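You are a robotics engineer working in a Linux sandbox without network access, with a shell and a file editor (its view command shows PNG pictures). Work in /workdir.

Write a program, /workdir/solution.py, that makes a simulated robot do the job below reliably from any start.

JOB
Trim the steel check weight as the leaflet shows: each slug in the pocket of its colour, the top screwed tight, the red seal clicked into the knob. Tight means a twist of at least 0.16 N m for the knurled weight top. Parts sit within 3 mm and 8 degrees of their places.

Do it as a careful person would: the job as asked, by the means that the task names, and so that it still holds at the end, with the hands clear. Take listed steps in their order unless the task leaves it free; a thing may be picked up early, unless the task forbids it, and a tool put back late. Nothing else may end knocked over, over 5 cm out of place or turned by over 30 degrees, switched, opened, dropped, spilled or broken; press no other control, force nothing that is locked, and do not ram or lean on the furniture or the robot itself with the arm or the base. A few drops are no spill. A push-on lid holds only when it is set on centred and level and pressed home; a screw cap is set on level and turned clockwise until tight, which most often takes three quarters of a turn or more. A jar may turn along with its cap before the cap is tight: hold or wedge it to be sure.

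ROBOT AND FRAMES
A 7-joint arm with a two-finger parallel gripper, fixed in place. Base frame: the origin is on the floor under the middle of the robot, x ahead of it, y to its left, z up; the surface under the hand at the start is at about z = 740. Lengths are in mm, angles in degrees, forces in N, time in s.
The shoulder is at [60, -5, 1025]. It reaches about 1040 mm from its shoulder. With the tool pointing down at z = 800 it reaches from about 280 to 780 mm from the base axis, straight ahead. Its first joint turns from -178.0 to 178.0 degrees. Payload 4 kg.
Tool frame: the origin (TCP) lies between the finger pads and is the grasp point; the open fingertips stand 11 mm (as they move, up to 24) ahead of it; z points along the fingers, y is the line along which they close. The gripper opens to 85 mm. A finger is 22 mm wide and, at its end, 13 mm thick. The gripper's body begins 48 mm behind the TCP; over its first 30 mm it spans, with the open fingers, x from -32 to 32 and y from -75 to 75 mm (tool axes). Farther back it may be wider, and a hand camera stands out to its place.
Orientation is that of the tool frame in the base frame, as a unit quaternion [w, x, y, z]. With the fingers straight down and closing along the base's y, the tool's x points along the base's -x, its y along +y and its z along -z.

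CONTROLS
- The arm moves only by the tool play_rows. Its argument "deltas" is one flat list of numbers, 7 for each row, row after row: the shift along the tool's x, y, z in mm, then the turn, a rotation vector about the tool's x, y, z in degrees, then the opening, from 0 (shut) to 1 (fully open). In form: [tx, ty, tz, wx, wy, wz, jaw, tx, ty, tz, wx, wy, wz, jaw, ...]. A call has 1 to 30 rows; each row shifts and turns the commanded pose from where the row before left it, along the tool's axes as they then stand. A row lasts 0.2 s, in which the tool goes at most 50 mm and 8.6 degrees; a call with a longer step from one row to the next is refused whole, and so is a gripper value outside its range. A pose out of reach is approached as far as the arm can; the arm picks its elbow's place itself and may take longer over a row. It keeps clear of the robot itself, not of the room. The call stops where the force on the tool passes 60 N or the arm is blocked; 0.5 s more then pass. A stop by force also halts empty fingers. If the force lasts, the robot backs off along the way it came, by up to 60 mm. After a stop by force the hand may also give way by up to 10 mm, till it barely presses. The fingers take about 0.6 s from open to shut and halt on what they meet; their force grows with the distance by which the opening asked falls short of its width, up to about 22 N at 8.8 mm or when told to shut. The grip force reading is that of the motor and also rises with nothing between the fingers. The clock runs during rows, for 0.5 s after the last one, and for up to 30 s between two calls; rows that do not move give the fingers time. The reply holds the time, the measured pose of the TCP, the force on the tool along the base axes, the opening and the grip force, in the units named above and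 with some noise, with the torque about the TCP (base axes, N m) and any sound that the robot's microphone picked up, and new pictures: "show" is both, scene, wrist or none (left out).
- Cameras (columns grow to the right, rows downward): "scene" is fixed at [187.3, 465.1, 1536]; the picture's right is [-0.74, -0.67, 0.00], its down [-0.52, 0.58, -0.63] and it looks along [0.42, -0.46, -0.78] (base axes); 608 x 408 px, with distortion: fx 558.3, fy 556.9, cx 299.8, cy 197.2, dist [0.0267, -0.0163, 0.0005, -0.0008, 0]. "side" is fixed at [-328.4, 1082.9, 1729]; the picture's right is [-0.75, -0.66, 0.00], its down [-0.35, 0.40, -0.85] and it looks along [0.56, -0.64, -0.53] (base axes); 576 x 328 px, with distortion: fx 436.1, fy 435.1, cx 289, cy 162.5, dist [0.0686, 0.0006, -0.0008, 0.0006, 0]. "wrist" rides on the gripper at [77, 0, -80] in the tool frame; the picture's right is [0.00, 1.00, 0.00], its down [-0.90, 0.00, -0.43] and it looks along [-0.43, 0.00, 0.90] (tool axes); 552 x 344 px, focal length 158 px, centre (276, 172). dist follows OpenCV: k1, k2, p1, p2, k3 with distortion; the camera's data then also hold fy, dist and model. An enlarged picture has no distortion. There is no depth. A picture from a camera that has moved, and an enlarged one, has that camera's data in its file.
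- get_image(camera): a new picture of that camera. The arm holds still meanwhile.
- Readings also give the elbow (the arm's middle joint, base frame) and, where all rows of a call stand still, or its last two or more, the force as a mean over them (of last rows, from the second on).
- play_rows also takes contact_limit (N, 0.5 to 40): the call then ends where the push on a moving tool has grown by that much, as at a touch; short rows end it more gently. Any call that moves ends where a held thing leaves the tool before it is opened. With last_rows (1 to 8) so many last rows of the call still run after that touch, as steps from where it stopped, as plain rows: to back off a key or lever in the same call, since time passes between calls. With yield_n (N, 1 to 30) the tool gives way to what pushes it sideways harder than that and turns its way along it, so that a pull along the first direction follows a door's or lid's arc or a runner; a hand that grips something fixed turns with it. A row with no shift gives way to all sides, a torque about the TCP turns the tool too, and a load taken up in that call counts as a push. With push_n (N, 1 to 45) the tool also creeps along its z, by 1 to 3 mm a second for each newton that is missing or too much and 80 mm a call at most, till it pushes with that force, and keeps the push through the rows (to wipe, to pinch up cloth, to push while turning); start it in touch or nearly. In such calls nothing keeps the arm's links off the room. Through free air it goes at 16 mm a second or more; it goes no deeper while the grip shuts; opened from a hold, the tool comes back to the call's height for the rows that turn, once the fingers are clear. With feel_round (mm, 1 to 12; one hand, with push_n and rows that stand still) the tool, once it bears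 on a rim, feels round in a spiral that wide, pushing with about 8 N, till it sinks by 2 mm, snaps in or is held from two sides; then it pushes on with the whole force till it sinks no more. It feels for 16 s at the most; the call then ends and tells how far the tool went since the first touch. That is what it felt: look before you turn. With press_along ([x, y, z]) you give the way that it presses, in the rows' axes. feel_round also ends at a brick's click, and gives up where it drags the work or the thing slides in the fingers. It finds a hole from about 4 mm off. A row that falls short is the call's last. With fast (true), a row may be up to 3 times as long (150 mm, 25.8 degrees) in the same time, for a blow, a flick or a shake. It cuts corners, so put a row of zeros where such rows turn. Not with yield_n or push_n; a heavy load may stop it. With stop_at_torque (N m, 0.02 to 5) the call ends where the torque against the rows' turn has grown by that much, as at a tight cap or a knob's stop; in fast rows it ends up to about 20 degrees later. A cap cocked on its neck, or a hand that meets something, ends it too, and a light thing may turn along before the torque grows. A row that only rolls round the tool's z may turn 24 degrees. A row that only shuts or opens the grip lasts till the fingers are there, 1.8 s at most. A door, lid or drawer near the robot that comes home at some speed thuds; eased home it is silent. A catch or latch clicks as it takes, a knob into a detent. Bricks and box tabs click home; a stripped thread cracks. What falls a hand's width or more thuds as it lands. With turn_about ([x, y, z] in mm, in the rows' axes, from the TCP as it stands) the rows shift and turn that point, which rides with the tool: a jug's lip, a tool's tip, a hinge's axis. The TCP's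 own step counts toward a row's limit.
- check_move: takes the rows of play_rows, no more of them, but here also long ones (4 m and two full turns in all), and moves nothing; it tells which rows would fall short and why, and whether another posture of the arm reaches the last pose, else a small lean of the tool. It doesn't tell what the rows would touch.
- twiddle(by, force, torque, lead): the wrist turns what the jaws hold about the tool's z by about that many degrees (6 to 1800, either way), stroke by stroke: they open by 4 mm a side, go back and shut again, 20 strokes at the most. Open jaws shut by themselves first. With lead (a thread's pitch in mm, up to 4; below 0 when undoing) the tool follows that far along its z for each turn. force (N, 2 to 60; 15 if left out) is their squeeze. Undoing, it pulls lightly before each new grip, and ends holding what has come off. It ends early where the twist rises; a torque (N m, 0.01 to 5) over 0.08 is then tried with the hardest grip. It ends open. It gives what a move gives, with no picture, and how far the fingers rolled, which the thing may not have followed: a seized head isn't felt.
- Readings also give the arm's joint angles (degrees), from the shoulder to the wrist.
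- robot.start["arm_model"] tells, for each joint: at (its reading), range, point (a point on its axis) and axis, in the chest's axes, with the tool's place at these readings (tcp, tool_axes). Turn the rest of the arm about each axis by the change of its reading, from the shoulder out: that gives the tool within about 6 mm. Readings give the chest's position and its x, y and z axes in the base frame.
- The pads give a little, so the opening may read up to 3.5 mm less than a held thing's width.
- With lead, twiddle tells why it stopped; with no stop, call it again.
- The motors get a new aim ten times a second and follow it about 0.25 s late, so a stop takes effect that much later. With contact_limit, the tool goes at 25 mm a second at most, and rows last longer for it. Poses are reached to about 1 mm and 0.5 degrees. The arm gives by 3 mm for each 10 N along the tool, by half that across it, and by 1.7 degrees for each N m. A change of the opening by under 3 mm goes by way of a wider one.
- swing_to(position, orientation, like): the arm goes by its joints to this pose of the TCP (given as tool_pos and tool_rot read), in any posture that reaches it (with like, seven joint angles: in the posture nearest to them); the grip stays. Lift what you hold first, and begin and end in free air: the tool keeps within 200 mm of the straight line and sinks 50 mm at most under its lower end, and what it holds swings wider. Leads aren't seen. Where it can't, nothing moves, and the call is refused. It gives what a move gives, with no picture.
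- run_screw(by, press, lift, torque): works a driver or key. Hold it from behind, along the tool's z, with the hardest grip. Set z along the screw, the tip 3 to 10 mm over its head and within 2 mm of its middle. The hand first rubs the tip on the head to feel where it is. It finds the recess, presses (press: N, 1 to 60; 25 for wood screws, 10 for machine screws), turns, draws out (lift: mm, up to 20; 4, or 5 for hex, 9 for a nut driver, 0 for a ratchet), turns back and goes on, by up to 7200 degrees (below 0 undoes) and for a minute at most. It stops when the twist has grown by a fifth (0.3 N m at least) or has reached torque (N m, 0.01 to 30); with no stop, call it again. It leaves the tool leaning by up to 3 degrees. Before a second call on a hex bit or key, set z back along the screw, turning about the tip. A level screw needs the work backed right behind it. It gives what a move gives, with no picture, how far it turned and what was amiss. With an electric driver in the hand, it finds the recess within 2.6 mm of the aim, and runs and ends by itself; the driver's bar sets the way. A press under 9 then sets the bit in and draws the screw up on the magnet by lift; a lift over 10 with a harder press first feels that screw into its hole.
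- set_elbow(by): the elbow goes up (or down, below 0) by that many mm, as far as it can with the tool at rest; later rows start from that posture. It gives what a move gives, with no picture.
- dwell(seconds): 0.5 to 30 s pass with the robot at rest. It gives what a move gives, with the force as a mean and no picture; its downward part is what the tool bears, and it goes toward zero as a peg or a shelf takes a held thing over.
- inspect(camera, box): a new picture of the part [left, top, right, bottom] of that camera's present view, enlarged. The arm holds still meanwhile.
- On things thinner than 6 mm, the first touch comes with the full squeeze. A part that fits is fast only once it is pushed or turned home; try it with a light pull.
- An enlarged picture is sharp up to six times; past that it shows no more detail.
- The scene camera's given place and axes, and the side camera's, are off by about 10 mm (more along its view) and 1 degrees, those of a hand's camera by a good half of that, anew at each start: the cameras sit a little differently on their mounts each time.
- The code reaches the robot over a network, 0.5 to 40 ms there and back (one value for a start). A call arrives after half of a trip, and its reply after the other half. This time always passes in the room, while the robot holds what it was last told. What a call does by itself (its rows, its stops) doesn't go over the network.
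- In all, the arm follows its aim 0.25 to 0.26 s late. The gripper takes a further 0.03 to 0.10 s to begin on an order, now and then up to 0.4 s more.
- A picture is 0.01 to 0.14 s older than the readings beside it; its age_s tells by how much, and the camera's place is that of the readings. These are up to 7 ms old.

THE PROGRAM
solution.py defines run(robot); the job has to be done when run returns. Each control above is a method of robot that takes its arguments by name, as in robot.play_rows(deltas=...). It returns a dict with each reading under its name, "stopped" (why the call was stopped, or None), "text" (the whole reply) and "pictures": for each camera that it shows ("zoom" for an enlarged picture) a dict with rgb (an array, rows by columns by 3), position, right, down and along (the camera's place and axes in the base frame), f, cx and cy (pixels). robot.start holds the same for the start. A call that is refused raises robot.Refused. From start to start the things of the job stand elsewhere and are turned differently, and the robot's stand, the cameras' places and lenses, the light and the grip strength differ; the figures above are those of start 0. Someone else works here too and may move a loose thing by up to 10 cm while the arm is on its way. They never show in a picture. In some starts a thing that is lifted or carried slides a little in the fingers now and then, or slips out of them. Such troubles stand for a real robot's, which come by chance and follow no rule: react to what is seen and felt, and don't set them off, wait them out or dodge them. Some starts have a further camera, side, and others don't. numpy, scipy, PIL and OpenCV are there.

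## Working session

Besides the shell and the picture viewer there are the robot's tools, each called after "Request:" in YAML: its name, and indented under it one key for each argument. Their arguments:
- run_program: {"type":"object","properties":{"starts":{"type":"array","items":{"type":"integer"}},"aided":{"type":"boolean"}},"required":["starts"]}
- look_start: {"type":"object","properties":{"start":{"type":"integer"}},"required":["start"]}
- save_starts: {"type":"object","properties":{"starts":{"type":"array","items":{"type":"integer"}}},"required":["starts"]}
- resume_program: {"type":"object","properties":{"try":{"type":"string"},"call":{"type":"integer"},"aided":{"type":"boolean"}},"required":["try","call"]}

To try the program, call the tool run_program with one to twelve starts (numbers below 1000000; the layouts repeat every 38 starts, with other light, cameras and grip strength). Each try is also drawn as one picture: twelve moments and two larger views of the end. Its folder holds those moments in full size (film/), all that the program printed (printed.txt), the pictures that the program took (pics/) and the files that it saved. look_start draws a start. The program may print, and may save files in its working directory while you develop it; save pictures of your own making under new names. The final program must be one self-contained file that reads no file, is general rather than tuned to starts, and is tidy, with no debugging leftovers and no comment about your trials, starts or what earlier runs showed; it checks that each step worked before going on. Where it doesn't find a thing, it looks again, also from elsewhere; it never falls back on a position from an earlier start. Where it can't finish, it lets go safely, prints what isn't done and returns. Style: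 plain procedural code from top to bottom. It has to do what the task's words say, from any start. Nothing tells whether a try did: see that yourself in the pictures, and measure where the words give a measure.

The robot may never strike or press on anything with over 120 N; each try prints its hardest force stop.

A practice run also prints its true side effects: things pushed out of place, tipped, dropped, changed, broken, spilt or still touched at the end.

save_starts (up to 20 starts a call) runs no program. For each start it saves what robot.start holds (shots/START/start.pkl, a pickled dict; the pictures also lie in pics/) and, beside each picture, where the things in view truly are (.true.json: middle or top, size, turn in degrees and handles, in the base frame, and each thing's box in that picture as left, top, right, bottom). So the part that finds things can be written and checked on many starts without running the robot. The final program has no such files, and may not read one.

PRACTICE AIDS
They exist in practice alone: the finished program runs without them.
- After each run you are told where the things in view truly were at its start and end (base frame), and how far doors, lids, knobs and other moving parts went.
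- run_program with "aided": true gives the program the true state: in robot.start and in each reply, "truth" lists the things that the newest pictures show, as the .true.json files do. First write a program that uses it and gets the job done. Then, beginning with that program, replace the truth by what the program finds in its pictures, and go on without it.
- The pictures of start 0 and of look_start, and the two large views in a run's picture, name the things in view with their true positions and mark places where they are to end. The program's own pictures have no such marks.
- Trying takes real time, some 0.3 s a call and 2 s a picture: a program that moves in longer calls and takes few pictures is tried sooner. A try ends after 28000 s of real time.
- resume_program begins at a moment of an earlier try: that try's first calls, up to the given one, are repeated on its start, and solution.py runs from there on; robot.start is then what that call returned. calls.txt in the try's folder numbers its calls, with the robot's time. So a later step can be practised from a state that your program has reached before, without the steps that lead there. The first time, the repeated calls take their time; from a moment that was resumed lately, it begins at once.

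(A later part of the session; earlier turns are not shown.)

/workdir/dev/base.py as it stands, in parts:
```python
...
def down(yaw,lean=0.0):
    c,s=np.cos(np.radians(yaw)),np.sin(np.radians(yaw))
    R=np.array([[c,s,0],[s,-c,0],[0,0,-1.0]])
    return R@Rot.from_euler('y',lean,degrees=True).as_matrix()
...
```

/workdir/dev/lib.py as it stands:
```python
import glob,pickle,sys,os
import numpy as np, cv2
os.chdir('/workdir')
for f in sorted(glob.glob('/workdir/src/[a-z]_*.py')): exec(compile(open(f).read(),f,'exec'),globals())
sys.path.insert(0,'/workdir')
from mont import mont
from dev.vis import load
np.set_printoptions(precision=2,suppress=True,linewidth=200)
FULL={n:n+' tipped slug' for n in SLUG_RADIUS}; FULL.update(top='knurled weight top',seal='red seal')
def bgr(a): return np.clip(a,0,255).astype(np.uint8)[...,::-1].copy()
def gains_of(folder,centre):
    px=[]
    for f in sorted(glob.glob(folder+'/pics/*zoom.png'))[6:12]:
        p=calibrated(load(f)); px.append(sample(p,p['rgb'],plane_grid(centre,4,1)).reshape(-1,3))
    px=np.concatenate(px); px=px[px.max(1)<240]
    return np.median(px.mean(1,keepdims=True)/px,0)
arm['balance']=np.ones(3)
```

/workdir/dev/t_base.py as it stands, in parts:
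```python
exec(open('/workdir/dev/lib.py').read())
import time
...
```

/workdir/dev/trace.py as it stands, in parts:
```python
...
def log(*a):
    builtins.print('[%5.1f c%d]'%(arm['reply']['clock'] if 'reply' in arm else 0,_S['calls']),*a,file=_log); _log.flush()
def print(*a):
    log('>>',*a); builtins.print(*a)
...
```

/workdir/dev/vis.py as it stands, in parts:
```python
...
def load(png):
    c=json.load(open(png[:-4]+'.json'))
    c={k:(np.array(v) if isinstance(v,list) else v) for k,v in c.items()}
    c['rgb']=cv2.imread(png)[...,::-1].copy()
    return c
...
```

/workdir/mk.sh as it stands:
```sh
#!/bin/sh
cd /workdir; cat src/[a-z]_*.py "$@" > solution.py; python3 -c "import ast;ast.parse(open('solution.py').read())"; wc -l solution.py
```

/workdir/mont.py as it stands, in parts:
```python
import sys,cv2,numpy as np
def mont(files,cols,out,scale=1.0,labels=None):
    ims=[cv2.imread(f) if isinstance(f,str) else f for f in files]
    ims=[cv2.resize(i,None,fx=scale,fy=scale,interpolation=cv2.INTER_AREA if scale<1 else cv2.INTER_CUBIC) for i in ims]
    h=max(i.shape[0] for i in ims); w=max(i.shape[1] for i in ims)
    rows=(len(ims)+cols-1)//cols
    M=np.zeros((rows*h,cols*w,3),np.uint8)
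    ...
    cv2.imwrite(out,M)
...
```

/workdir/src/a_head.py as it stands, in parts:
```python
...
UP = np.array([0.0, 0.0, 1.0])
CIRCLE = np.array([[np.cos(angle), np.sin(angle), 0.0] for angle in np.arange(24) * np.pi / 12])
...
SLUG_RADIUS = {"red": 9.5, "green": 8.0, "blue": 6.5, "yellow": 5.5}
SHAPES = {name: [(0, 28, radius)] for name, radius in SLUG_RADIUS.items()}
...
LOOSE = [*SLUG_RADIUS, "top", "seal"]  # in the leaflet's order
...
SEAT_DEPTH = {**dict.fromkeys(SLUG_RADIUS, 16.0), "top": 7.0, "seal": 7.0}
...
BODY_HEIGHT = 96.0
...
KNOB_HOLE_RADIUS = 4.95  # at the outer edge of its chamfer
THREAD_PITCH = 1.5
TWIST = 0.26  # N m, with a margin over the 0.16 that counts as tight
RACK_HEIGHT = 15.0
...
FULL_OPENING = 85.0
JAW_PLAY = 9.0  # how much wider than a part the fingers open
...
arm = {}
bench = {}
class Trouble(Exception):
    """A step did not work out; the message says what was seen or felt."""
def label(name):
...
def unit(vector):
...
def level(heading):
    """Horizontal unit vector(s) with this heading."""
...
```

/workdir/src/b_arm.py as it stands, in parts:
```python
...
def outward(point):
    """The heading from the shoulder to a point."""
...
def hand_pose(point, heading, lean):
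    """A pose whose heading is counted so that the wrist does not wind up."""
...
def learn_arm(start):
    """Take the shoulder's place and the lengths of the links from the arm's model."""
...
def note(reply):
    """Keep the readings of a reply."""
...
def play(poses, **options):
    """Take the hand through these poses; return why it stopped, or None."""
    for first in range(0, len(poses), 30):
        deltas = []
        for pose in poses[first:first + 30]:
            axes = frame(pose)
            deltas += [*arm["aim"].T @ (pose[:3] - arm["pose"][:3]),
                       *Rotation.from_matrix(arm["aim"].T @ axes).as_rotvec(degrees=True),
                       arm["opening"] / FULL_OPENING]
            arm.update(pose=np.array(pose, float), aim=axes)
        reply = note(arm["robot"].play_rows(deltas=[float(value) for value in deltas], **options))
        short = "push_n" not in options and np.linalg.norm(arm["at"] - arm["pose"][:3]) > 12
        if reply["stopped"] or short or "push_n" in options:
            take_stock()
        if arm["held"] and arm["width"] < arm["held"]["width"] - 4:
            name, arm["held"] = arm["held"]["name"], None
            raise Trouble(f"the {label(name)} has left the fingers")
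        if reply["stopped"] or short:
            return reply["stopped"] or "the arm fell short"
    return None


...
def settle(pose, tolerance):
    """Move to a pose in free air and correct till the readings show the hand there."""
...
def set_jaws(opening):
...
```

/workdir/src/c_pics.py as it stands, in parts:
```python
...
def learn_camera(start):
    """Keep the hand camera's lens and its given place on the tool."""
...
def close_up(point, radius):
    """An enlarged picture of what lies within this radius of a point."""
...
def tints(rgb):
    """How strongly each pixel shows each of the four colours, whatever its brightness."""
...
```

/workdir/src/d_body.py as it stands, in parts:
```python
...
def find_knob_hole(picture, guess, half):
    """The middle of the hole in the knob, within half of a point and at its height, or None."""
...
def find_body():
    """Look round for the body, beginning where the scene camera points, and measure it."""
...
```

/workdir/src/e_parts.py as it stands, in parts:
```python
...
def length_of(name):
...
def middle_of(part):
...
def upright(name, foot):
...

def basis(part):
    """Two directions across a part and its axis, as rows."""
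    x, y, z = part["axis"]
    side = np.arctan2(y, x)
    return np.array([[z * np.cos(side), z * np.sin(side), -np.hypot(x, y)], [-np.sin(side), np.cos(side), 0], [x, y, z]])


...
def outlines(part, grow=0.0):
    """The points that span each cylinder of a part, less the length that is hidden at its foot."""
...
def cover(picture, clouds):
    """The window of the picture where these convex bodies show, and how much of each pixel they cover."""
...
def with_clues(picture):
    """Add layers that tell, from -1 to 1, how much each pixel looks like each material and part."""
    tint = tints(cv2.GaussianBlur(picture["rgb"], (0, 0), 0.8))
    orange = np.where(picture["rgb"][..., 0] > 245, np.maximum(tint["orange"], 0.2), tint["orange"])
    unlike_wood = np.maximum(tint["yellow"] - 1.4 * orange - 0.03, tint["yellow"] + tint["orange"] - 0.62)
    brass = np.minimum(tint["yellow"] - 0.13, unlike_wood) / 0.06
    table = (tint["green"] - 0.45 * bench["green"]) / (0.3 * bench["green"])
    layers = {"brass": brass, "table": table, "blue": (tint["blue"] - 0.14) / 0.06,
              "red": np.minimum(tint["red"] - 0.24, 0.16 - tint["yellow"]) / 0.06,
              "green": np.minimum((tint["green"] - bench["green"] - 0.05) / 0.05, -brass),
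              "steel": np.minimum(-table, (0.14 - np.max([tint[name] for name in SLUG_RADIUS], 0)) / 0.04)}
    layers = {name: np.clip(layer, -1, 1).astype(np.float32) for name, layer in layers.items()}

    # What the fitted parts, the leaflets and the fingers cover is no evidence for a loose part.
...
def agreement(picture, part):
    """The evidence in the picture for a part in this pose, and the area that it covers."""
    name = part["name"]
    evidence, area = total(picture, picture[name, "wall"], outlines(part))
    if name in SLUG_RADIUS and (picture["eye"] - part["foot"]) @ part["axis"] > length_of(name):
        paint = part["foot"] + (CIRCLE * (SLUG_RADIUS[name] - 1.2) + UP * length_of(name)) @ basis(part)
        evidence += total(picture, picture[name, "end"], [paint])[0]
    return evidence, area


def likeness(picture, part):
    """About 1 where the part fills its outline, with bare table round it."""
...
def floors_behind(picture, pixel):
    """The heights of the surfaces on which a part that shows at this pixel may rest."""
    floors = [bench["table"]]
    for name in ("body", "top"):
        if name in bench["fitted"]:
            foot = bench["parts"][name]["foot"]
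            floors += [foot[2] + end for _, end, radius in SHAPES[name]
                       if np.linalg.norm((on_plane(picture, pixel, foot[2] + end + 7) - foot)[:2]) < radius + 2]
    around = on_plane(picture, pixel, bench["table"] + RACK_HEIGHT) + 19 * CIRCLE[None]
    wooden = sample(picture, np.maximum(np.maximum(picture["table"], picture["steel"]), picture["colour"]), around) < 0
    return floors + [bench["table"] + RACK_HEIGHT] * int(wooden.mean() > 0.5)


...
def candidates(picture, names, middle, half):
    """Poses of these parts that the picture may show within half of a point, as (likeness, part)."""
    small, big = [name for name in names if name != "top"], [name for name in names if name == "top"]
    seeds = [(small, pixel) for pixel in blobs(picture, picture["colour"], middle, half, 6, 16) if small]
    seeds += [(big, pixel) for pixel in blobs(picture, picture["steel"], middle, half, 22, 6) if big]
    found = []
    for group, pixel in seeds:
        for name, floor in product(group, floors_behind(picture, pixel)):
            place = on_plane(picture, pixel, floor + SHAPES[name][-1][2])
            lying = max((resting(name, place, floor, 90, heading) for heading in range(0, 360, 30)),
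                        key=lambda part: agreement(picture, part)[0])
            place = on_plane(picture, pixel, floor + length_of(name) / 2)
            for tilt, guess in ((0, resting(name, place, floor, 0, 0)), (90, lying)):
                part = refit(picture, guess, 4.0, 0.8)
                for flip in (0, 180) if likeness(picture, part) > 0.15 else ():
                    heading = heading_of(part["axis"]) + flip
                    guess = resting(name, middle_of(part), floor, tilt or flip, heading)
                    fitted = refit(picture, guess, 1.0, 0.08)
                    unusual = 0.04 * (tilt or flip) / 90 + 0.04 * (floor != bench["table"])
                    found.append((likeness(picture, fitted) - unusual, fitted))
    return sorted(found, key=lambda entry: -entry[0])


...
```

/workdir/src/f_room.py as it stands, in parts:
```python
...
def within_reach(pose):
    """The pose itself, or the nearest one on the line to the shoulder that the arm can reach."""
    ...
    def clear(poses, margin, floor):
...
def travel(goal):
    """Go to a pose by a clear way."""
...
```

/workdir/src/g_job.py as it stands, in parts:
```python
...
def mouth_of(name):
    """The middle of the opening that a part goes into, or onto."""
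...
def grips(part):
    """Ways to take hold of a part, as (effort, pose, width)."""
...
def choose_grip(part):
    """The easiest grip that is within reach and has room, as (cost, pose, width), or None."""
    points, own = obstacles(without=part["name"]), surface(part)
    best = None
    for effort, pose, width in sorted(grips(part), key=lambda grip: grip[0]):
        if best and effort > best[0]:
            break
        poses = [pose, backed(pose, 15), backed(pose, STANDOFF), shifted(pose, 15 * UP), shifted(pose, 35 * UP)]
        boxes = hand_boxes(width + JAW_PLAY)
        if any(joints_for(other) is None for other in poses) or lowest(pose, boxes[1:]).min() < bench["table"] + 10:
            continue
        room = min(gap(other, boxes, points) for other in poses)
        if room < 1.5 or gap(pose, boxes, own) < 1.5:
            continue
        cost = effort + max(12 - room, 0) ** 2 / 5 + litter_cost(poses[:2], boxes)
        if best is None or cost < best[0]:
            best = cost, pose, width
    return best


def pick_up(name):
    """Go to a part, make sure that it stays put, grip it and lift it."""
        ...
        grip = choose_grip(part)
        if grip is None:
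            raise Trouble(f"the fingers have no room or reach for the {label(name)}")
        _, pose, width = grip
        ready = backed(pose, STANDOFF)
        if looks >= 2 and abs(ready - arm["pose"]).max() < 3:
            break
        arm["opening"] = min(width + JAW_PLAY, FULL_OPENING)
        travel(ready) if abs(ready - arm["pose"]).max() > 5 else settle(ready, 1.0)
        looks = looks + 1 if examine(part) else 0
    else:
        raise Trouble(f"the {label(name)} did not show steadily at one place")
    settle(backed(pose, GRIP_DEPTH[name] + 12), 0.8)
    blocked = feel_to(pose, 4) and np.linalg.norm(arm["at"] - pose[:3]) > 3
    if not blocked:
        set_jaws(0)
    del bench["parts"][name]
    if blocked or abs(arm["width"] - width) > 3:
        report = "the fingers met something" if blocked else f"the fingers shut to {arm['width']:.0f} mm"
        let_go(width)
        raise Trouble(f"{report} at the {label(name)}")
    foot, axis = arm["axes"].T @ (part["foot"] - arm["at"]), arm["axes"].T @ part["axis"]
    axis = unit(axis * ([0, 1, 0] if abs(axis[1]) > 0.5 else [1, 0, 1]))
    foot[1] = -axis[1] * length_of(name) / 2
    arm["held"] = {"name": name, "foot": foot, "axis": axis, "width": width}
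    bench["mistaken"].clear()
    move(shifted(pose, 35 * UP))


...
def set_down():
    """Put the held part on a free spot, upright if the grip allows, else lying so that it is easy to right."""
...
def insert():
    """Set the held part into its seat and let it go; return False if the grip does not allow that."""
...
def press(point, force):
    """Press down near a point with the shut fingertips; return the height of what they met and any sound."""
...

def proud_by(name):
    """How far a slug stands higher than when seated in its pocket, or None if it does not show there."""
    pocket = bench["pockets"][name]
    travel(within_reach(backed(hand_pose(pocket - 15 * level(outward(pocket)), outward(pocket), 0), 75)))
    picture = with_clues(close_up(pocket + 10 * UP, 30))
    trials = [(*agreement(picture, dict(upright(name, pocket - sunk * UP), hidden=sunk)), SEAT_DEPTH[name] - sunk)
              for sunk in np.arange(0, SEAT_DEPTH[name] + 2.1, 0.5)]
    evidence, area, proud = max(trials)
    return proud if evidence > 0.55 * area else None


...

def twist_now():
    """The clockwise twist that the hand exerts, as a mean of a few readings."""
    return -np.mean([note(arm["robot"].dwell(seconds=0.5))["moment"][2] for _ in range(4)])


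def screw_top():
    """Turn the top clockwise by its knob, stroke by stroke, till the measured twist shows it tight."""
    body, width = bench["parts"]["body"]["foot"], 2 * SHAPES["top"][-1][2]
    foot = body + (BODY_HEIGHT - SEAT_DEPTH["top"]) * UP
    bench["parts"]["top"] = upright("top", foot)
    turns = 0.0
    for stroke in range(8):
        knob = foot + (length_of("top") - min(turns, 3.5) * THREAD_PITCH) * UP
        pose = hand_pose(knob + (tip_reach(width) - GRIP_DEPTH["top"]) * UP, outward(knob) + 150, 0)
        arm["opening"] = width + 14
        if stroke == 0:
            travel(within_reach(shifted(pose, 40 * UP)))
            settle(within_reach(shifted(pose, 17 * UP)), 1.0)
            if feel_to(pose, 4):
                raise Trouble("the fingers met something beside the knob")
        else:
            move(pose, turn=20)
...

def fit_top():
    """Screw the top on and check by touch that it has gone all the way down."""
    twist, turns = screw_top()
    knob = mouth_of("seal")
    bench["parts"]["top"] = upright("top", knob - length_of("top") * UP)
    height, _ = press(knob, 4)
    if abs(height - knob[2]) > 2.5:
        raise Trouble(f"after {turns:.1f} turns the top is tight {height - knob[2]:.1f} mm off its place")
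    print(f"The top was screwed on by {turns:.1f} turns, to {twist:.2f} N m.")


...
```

View /workdir/v/a.png

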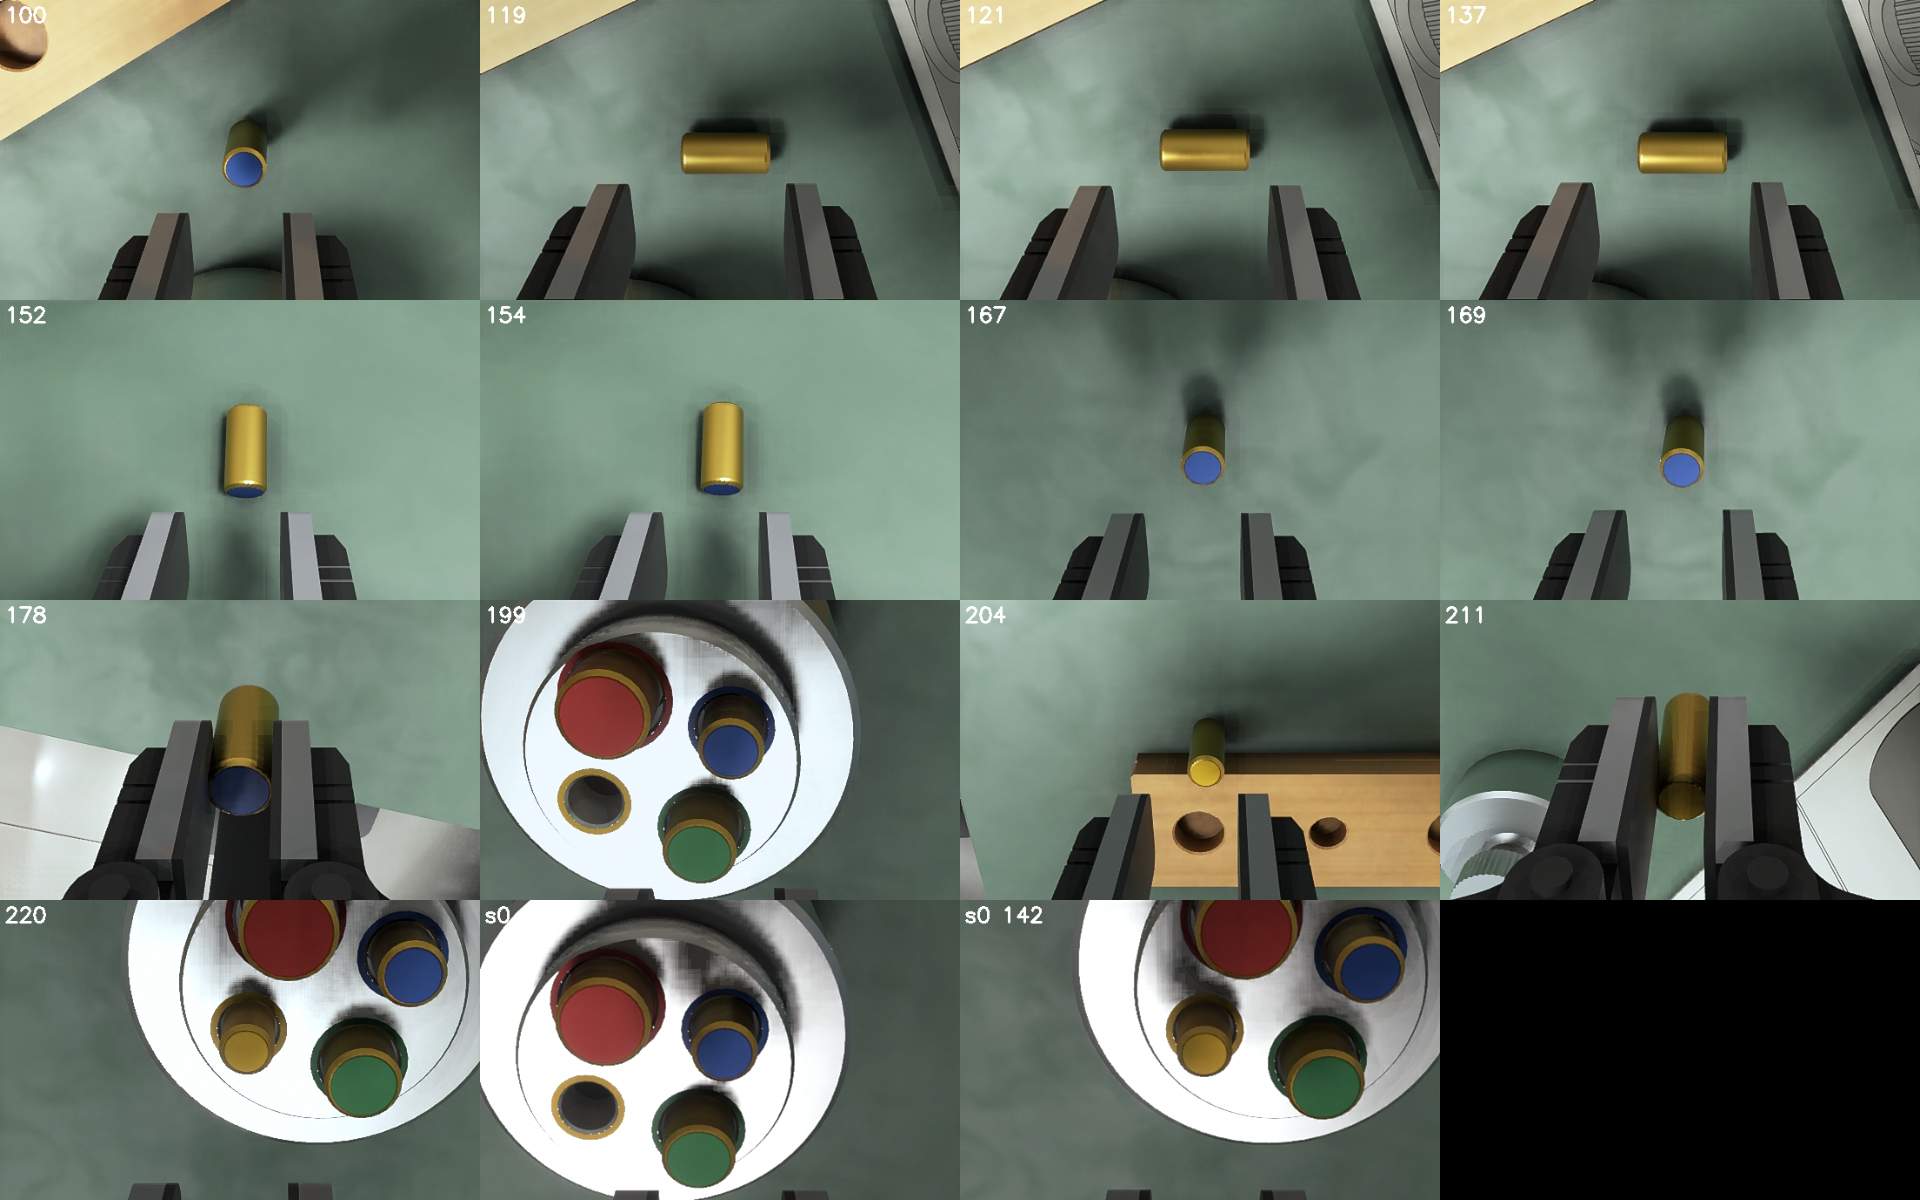

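```bash
cd /workdir && cat >> dev/lib.py <<'E'

def entries(run):
    D,B=pickle.load(open('runs/%s/log.pkl'%run,'rb')); return D
def use(d):
    arm.clear(); arm.update(d['arm']); bench.clear(); bench.update(pickle.loads(pickle.dumps(d['bench']))); return d['pic']
def grid_of(ims,cols,out,size=(480,300)):
    ims=[cv2.resize(i if i.ndim==3 else cv2.cvtColor(i,cv2.COLOR_GRAY2BGR),size) for i in ims]
    while len(ims)%cols: ims.append(ims[0]*0)
    cv2.imwrite(out,np.vstack([np.hstack(ims[i:i+cols]) for i in range(0,len(ims),cols)]))
def show(layer): return np.clip(layer*100+128,0,255).astype(np.uint8)
E
cat > t.py <<'E'
exec(open('dev/lib.py').read())
ims=[]
for run,cs in (('015_start0',(67,95,119,142)),('015_start2',(73,97,199,220))):
  for d in entries(run):
    if d['calls'] in cs:
        name=LOOSE[cs.index(d['calls'])]
        p=with_clues(use(d)); pocket=bench['pockets'][name]
        tr=[(*agreement(p, dict(upright(name, pocket - s * UP), hidden=s)), 16-s) for s in np.arange(0,18.1,2)]
        print(run,name,[(int(e),round(e/a,2),int(h)) for e,a,h in tr])
        if name in('blue','yellow'):
            t=tints(p['rgb'])
            ims+=[bgr(p['rgb']),show(p[name,'wall']),show((t['yellow']-0.13)/0.2),show(t['orange']*3)]
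grid_of(ims,4,'v/a.png')
E
python3 t.py
```

```text
015_start0 red [(-5492, -0.34, 16), (-3614, -0.23, 14), (-1771, -0.12, 12), (10, 0.0, 10), (1730, 0.13, 8), (3312, 0.26, 6), (4862, 0.41, 4), (6580, 0.59, 2), (8259, 0.78, 0), (9023, 0.9, -2)]
015_start0 green [(-2147, -0.17, 16), (-519, -0.04, 14), (1095, 0.1, 12), (2680, 0.25, 10), (4232, 0.42, 8), (5746, 0.61, 6), (7203, 0.81, 4), (8469, 1.01, 2), (8679, 1.1, 0), (7666, 1.04, -2)]
015_start0 blue [(-4195, -0.45, 16), (-3363, -0.38, 14), (-2447, -0.29, 12), (-1429, -0.18, 10), (-324, -0.04, 8), (881, 0.13, 6), (2087, 0.32, 4), (3255, 0.54, 2), (4297, 0.76, 0), (4355, 0.83, -2)]
015_start0 yellow [(-2637, -0.35, 16), (-2033, -0.29, 14), (-1420, -0.21, 12), (-807, -0.13, 10), (-199, -0.03, 8), (392, 0.07, 6), (969, 0.19, 4), (1519, 0.32, 2), (1978, 0.46, 0), (2082, 0.52, -2)]
015_start2 red [(-3761, -0.23, 16), (-1950, -0.13, 14), (-187, -0.01, 12), (1522, 0.11, 10), (3151, 0.24, 8), (4634, 0.37, 6), (6137, 0.52, 4), (7772, 0.7, 2), (9080, 0.86, 0), (8672, 0.87, -2)]
015_start2 green [(-3241, -0.26, 16), (-1646, -0.14, 14), (-65, -0.01, 12), (1491, 0.14, 10), (3018, 0.3, 8), (4500, 0.47, 6), (5940, 0.66, 4), (7336, 0.87, 2), (8591, 1.08, 0), (8726, 1.17, -2)]
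015_start2 blue [(-4471, -0.49, 16), (-3579, -0.41, 14), (-2636, -0.32, 12), (-1633, -0.21, 10), (-550, -0.08, 8), (615, 0.09, 6), (1730, 0.27, 4), (2766, 0.46, 2), (3333, 0.6, 0), (3274, 0.63, -2)]
015_start2 yellow [(-2727, -0.37, 16), (-2138, -0.31, 14), (-1540, -0.24, 12), (-943, -0.16, 10), (-354, -0.06, 8), (222, 0.04, 6), (785, 0.16, 4), (1328, 0.29, 2), (1814, 0.43, 0), (2035, 0.52, -2)]
```

View /workdir/v/a.png

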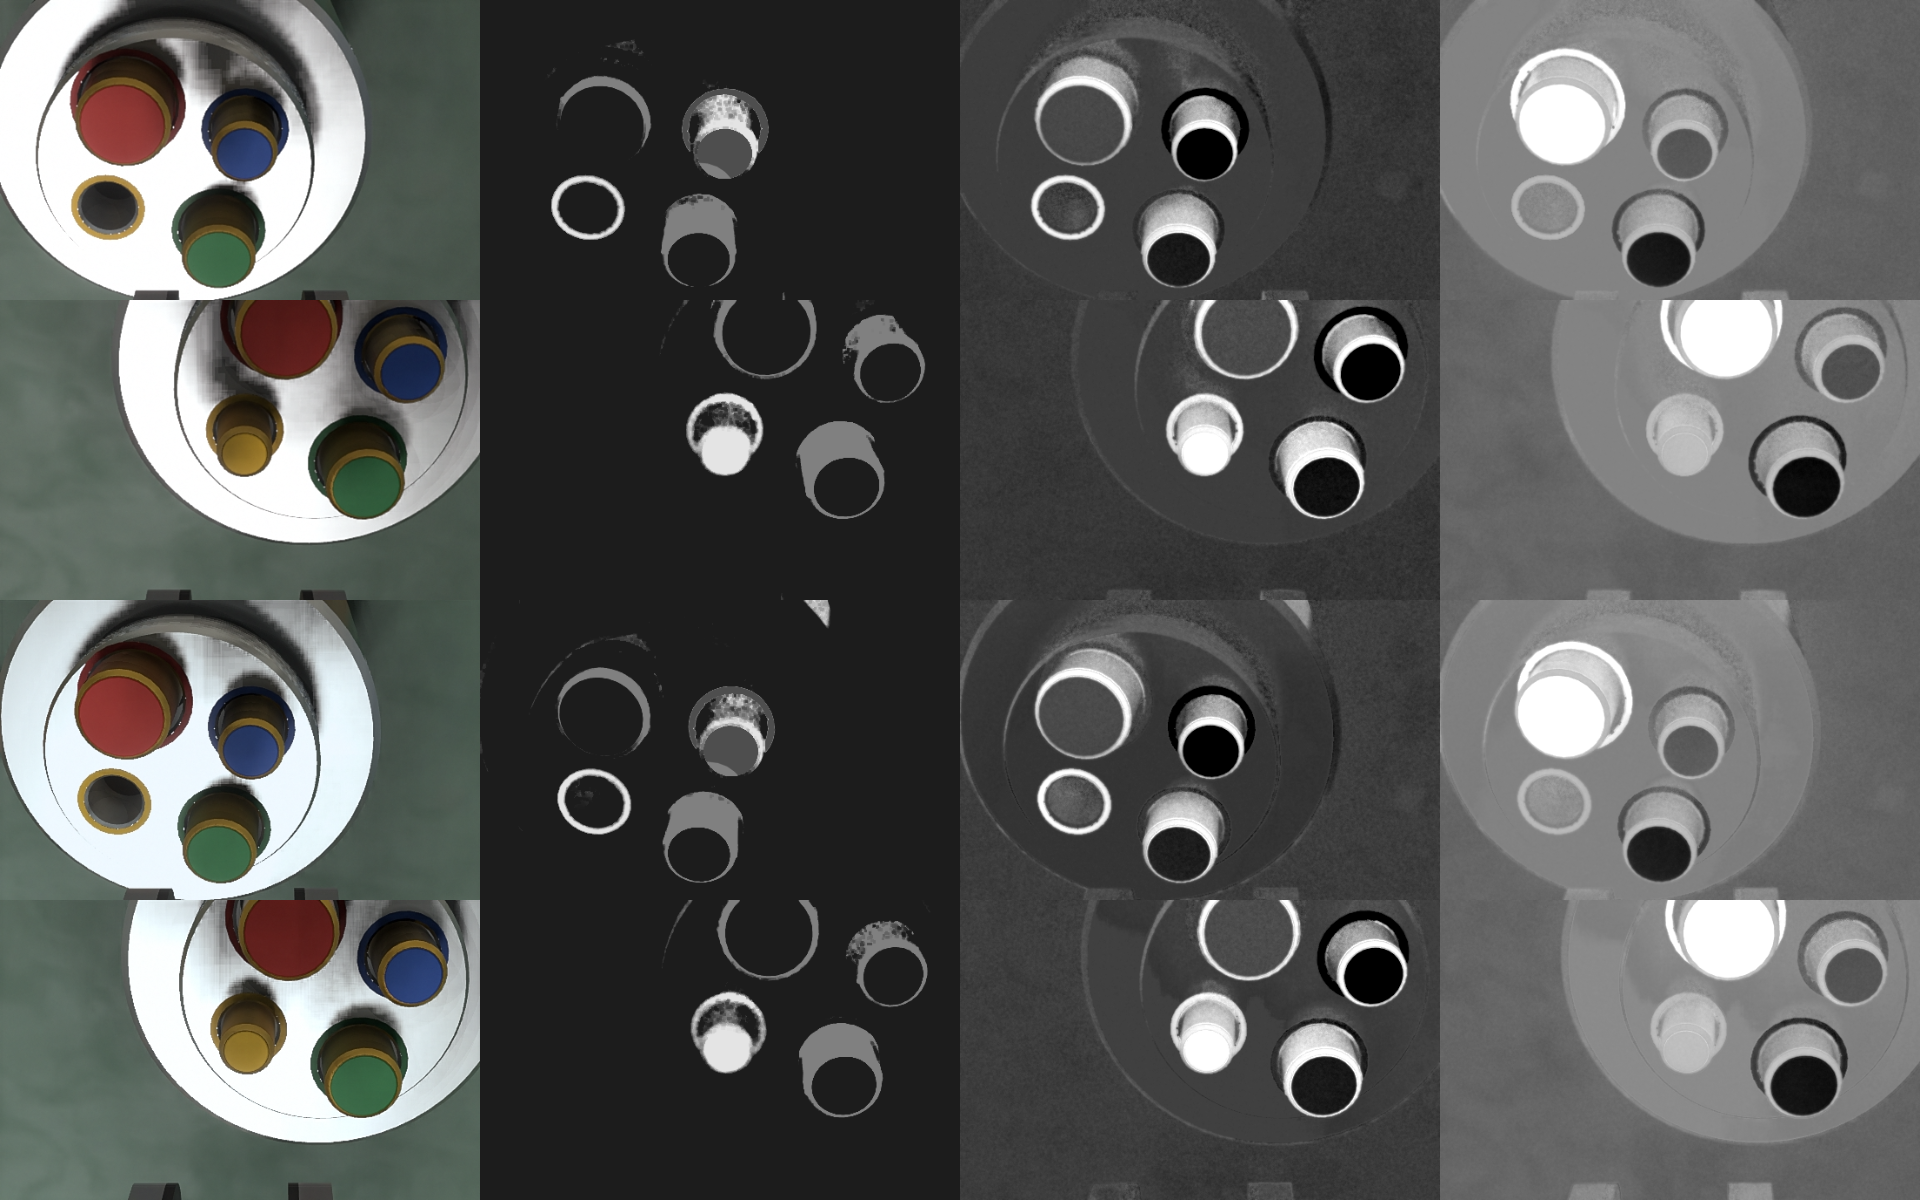

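```bash
cd /workdir && python3 - <<'E'
import re
def sub(f,a,b):
    s=open(f).read(); assert s.count(a)==1,(f,a,s.count(a)); open(f,'w').write(s.replace(a,b))
f='src/e_parts.py'
sub(f,'''def basis(part):''','''def end_for_end(part):
    return dict(part, foot=part["foot"] + part["axis"] * length_of(part["name"]), axis=-part["axis"])


def basis(part):''')
sub(f,'''    brass = np.minimum(''','''    window, mask = cover(picture, outlines(bench["parts"]["body"])[1:])
    unlike_wood[window] += mask
    brass = np.minimum(''')
sub(f,'''    if name in SLUG_RADIUS and (picture["eye"] - part["foot"]) @ part["axis"] > length_of(name):
        paint = part["foot"] + (CIRCLE * (SLUG_RADIUS[name] - 1.2) + UP * length_of(name)) @ basis(part)
''','''    eye_along = (picture["eye"] - part["foot"]) @ part["axis"]
    end = np.clip(eye_along, 0, length_of(name))
    if name in SLUG_RADIUS and end != eye_along:  # both ends of a slug are painted
        paint = part["foot"] + (CIRCLE * (SLUG_RADIUS[name] - 1.2) + UP * end) @ basis(part)
''')
sub(f,'''    floors = [bench["table"]]
    for name in ("body", "top"):''','''    floors = []
    for name in ("body", "top"):''')
sub(f,'''    return floors + [bench["table"] + RACK_HEIGHT] * int(wooden.mean() > 0.5)
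''','''    return floors or [bench["table"], bench["table"] + RACK_HEIGHT][:2 if wooden.mean() > 0.5 else 1]


def inside_fitted(part):
    """Whether a part's middle would lie within something that stands there already."""
    for other in (bench["parts"][name] for name in bench["fitted"]):
        offset = middle_of(part) - other["foot"]
        if any(start < offset[2] < end and np.hypot(*offset[:2]) < radius + 3 for start, end, radius in SHAPES[other["name"]]):
            return True
    return False
''')
sub(f,'''                for flip in (0, 180) if likeness(picture, part) > 0.15 else ():
''','''                if likeness(picture, part) < 0.15 or inside_fitted(part):
                    continue
                for flip in (0,) if name in SLUG_RADIUS else (0, 180):
''')
f='src/b_arm.py'
sub(f,'''        if arm["held"] and arm["width"] < arm''','''        if arm["held"] and "left the tool" in (reply["stopped"] or ""):
            note(arm["robot"].dwell(seconds=1.0))
        if arm["held"] and arm["width"] < arm''')
f='src/g_job.py'
sub(f,'''    best = None
    for effort, pose, width in sorted(grips(part), key=lambda grip: grip[0]):''','''    either_way = part["name"] in SLUG_RADIUS and abs(part["axis"][2]) < 0.5
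    best = None
    for effort, pose, width in sorted([*grips(part), *(grips(end_for_end(part)) if either_way else ())],
                                      key=lambda grip: grip[0]):''')
sub(f,'''    foot, axis = arm["axes"].T @ (part["foot"] - arm["at"])''','''    if name in SLUG_RADIUS and part["axis"] @ arm["axes"][:, 2] > 0:
        part = end_for_end(part)
    foot, axis = arm["axes"].T @ (part["foot"] - arm["at"])''')
sub(f,'''        travel(ready) if abs(ready - arm["pose"]).max() > 5 else settle(ready, 1.0)
''','''        if abs(ready - arm["pose"]).max() > 5:
            travel(ready)
        else:
            settle(ready, 1.0)
''')
s=open(f).read()
a=s.index('def proud_by'); b=s.index('def twist_now')
s=s[:a]+'''def seated(name, proud=0.0):
    """A part in its seat, this much higher than when it is home."""
    return upright(name, mouth_of(name) + (proud - (TOP_HOME_DEPTH if name == "top" else SEAT_DEPTH[name])) * UP)


def proud_by(name):
    """Look at the seat of a part; return how much higher than home it stands there, or None if it is not there."""
    home = seated(name)
    head = home["foot"] + length_of(name) * UP
    travel(within_reach(hand_pose(head - 15 * level(outward(head)) + 65 * UP, outward(head), 0)))
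    picture = close_up(head, 32)
    if name == "top":
        hole = find_knob_hole(picture, head, 12)
        if hole is None:
            return None
        ray = hole - picture["eye"]
        proud = ray[2] * ((head - hole)[:2] @ ray[:2]) / (ray[:2] @ ray[:2])
        return proud if abs(np.cross(unit(ray * [1, 1, 0]), head - hole)[2]) < 4 and proud < 11 else None
    picture = with_clues(picture)
    evidence, area, proud = max((*agreement(picture, dict(seated(name, proud), hidden=SEAT_DEPTH[name] - proud)), proud)
                                for proud in np.arange(-2, SEAT_DEPTH[name] + 0.1, 0.5))
    return proud if evidence > 0.5 * area else None


def seat_slug(name, proud):
    """Make sure that a slug is down at the bottom of its pocket."""
    for _ in range(3):
        if proud is not None and proud > 2:
            press(seated(name, proud)["foot"] + length_of(name) * UP, 6)
            proud = proud_by(name)
    if proud is None or proud > 2:
        raise Trouble(f"the {label(name)} does not go down in its pocket")


'''+s[b:]
sub_=lambda s,a,b:(s.replace(a,b) if s.count(a)==1 else 1/0)
s=sub_(s,'''    body, width = bench["parts"]["body"]["foot"], 2 * SHAPES["top"][-1][2]
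    foot = body + (BODY_HEIGHT - SEAT_DEPTH["top"]) * UP
    bench["parts"]["top"] = upright("top", foot)
    turns = 0.0
    for stroke in range(8):
        knob = foot + (length_of("top") - min(turns, 3.5) * THREAD_PITCH) * UP
''','''    width, turns = 2 * SHAPES["top"][-1][2], 0.0
    for stroke in range(8):
        knob = mouth_of("seal") + max(min(proud, 5) - turns * THREAD_PITCH, 0) * UP
''')
s=sub_(s,'def screw_top():','def screw_top(proud):')
a=s.index('def fit_top')
s=s[:a]+'''def seat_top(proud):
    """Screw the top on and check by touch that it has gone all the way down."""
    twist, turns = screw_top(proud)
    knob = mouth_of("seal")
    height, _ = press(knob, 4)
    if abs(height - knob[2]) > 2.5:
        raise Trouble(f"after {turns:.1f} turns the top is tight {height - knob[2]:.1f} mm off its place")
    print(f"The top was screwed on by {turns:.1f} turns, to {twist:.2f} N m.")


def seat_seal():
    """Press the seal into the knob till it clicks."""
    head = seated("seal")["foot"] + length_of("seal") * UP
    for force in (18, 26, 36):
        height, heard = press(head, force)
        if "snap" in heard or "click" in heard:
            return
    raise Trouble(f"the seal did not click; its head is {height - head[2]:.1f} mm off its place")


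def bring(name):
    """Set a part into its seat, putting it down for a new grip where that is needed."""
    for _ in range(6):
        pick_up(name)
        if insert():
            return
        set_down()
    raise Trouble(f"no suitable grip on the {label(name)} was found")


def make_safe():
    """Put down what the hand holds, open it and draw it back."""
    if arm["held"]:
        try:
            set_down()
        except Trouble as trouble:
            print("While putting it down:", trouble)
    if arm["opening"] == 0 and not arm["held"]:
        set_jaws(arm["width"] + JAW_PLAY)


def fit(name):
    """Bring a part to its seat and fasten it there; after a mishap, look first whether it is there already."""
    for attempt in range(10):
        try:
            proud = proud_by(name) if attempt else None
            if proud is None:
                if not arm["held"] or not insert():
                    bring(name)
                proud = proud_by(name)
            if proud is None:
                raise Trouble(f"the {label(name)} does not show in its seat")
            bench["parts"][name] = seated(name, proud)
            if name == "top":
                seat_top(proud)
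            elif name == "seal":
                seat_seal()
            else:
                seat_slug(name, proud)
            bench["parts"][name] = seated(name)
            bench["fitted"].append(name)
            return
        except Trouble as trouble:
            print(f"Trying the {label(name)} again:", trouble)
            make_safe()
    raise Trouble(f"the {label(name)} could not be fitted")


def run(robot):
    arm.clear()
    bench.clear()
    arm.update(robot=robot, opening=FULL_OPENING, held=None)
    bench.update(parts={}, fitted=["body"], leaflets=[], mistaken=[])
    note(robot.start)
    learn_arm(robot.start)
    learn_camera(robot.start)
    try:
        find_body()
        for name in LOOSE:
            fit(name)
        travel(within_reach(hand_pose(mouth_of("seal") + 130 * UP, outward(mouth_of("seal")), 10)))
        print("Done: the slugs are in their pockets, the top is tight and the seal has clicked in.")
    except (Trouble, robot.Refused) as trouble:
        print("Stopped:", trouble)
        print("Not done:", ", ".join(label(name) for name in LOOSE if name not in bench["fitted"]))
'''
s=s.replace('''                if not arm["held"] or not insert():
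                    bring(name)
''','''                bring(name)
''')
open(f,'w').write(s)
sub('src/a_head.py','''THREAD_PITCH = 1.5''','''THREAD_PITCH = 1.5
TOP_HOME_DEPTH = 12.0  # SEAT_DEPTH is where it rests on the thread''')
E
cat > t.py <<'E'
exec(open('dev/lib.py').read())
for run,cs in (('015_start0',(67,95,119,142)),('015_start2',(73,97,199,220))):
  for d in entries(run):
    if d['calls'] in cs:
        name=LOOSE[cs.index(d['calls'])]
        p=with_clues(use(d)); pocket=bench['pockets'][name]
        tr=[(*agreement(p, dict(upright(name, pocket - s * UP), hidden=s)), 16-s) for s in np.arange(0,18.1,2)]
        print(run,name,[(int(e),round(e/a,2),int(h)) for e,a,h in tr][4:])
        for name in LOOSE[cs.index(d['calls'])+1:4]:
            pocket=bench['pockets'][name]; e,a,h=max((*agreement(p, dict(upright(name, pocket - s * UP), hidden=s)), 16-s) for s in np.arange(0,18.1,2)); print('   empty',name,round(e/a,2),h)
E
python3 t.py; ./mk.sh dev/trace.py
```

```text
015_start0 red [(4942, 0.37, 8), (6449, 0.51, 6), (7972, 0.67, 4), (9677, 0.86, 2), (11356, 1.07, 0), (12113, 1.21, -2)]
   empty green -0.95 16.0
   empty blue -0.97 -2.0
   empty yellow -0.87 -2.0
015_start0 green [(4570, 0.46, 8), (6084, 0.64, 6), (7541, 0.84, 4), (8806, 1.05, 2), (9014, 1.14, 0), (7953, 1.08, -2)]
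   empty blue -1.03 2.0
   empty yellow -0.88 -2.0
015_start0 blue [(676, 0.09, 8), (1882, 0.27, 6), (3088, 0.48, 4), (4257, 0.71, 2), (5288, 0.94, 0), (5204, 1.0, -2)]
   empty yellow -0.87 -2.0
015_start0 yellow [(2118, 0.36, 8), (2712, 0.5, 6), (3290, 0.65, 4), (3835, 0.82, 2), (4274, 0.99, 0), (4242, 1.06, -2)]
015_start2 red [(6205, 0.47, 8), (7622, 0.61, 6), (9090, 0.77, 4), (10721, 0.96, 2), (12028, 1.14, 0), (11457, 1.15, -2)]
   empty green -0.97 16.0
   empty blue -0.99 -2.0
   empty yellow -0.86 -2.0
015_start2 green [(3271, 0.33, 8), (4753, 0.5, 6), (6193, 0.69, 4), (7589, 0.9, 2), (8843, 1.12, 0), (8940, 1.2, -2)]
   empty blue -1.04 2.0
   empty yellow -0.84 -2.0
015_start2 blue [(1193, 0.17, 8), (2359, 0.35, 6), (3474, 0.55, 4), (4507, 0.76, 2), (5006, 0.9, 0), (4771, 0.92, -2)]
   empty yellow -0.84 -2.0
015_start2 yellow [(2056, 0.36, 8), (2637, 0.5, 6), (3202, 0.65, 4), (3739, 0.82, 2), (4192, 0.99, 0), (4274, 1.1, -2)]
1371 solution.py
```

Request:
run_program:
  starts: [0,7]
  aided: true

```text
start 0: the program ran to its end; ended at 1581 s after 1355 calls; force stops 0; side effects: none; picture: runs/016_start0/film.png
truly, at the start (base frame, mm): red tipped slug middle [510.0, 212.0, 754.0], turned 158.0 degrees; blue tipped slug middle [606.0, 30.0, 754.0], turned 55.0 degrees; green tipped slug middle [699.0, 99.0, 754.0], turned -95.0 degrees; yellow tipped slug middle [663.0, 187.0, 754.0], turned 7.0 degrees; knurled weight top middle [559.0, -54.0, 768.0], turned -49.0 degrees; red seal middle [461.0, 236.0, 748.0], turned 119.0 degrees; check weight body middle [585.0, 140.0, 788.0], turned -90.0 degrees
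truly, at the end (base frame, mm): red tipped slug middle [598.0, 152.0, 834.0], turned 122.0 degrees; blue tipped slug middle [596.0, 127.0, 834.0], turned 90.0 degrees; green tipped slug middle [571.0, 129.0, 834.0], turned -102.0 degrees; yellow tipped slug middle [573.0, 154.0, 834.0], turned 3.0 degrees; knurled weight top middle [585.0, 140.0, 852.0], turned -50.0 degrees; red seal middle [587.0, -173.0, 748.0], turned 145.0 degrees; power bank middle [775.0, -200.0, 748.0], turned -78.0 degrees; check weight body middle [585.0, 140.0, 788.0], turned -95.0 degrees; check weight leaflet middle [870.0, 97.0, 873.0], turned -91.0 degrees; torch middle [965.0, -200.0, 762.0], turned -18.0 degrees; red plug middle [215.0, -370.0, 747.0], turned 90.0 degrees
Trying the red slug again: the fingers shut to 0 mm at the red slug
Trying the top again: the top turns on without getting tight
The top was screwed on by 0.1 turns, to 0.27 N m.
Trying the seal again: the seat of the seal does not show where it was
Trying the seal again: the seat of the seal does not show where it was
Trying the seal again: the seat of the seal does not show where it was
Trying the seal again: the seat of the seal does not show where it was
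Trying the seal again: the seat of the seal does not show where it was
Trying the seal again: the seat of the seal does not show where it was
Trying the seal again: the seat of the seal does not show where it was
Trying the seal again: the seat of the seal does not show where it was
Trying the seal again: the seat of the seal does not show where it was
Trying the seal again: the seat of the seal does not show where it was
Stopped: the seal could not be fitted
Not done: seal

start 7: the program ran to its end; ended at 630 s after 630 calls; force stops 0; side effects: none; picture: runs/016_start7/film.png
truly, at the start (base frame, mm): red tipped slug middle [463.0, 199.0, 754.0], turned 165.0 degrees; blue tipped slug middle [560.0, 314.0, 754.0], turned -67.0 degrees; green tipped slug middle [653.0, 241.0, 754.0], turned -169.0 degrees; yellow tipped slug middle [642.0, 114.0, 754.0], turned -8.0 degrees; knurled weight top middle [649.0, -29.0, 768.0], turned -31.0 degrees; red seal middle [510.0, 397.0, 748.0], turned 81.0 degrees; check weight body middle [527.0, 159.0, 788.0], turned -45.0 degrees; slug holder middle [428.0, 272.0, 747.0], turned -45.0 degrees; check weight leaflet middle [724.0, 365.0, 873.0], turned -46.0 degrees; round pan middle [350.0, 484.0, 753.0], turned 45.0 degrees; pan carrier middle [226.0, 375.0, 748.0], turned -40.0 degrees
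truly, at the end (base frame, mm): red tipped slug middle [463.0, 199.0, 754.0], turned 165.0 degrees; blue tipped slug middle [560.0, 314.0, 754.0], turned -67.0 degrees; green tipped slug middle [653.0, 241.0, 754.0], turned -169.0 degrees; yellow tipped slug middle [642.0, 114.0, 754.0], turned -8.0 degrees; knurled weight top middle [649.0, -29.0, 768.0], turned -31.0 degrees; red seal middle [510.0, 397.0, 748.0], turned 81.0 degrees; check weight body middle [527.0, 159.0, 788.0], turned -45.0 degrees; slug holder middle [428.0, 272.0, 747.0], turned -45.0 degrees; check weight leaflet middle [724.0, 365.0, 873.0], turned -46.0 degrees
Trying the red slug again: the red slug was not found
Trying the red slug again: the red slug was not found
Trying the red slug again: the red slug was not found
Trying the red slug again: the red slug was not found
Trying the red slug again: the red slug was not found
Trying the red slug again: the red slug was not found
Trying the red slug again: the red slug was not found
Trying the red slug again: the red slug was not found
Trying the red slug again: the red slug was not found
Trying the red slug again: the red slug was not found
Stopped: the red slug could not be fitted
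Not done: red slug, green slug, blue slug, yellow slug, top, seal
```

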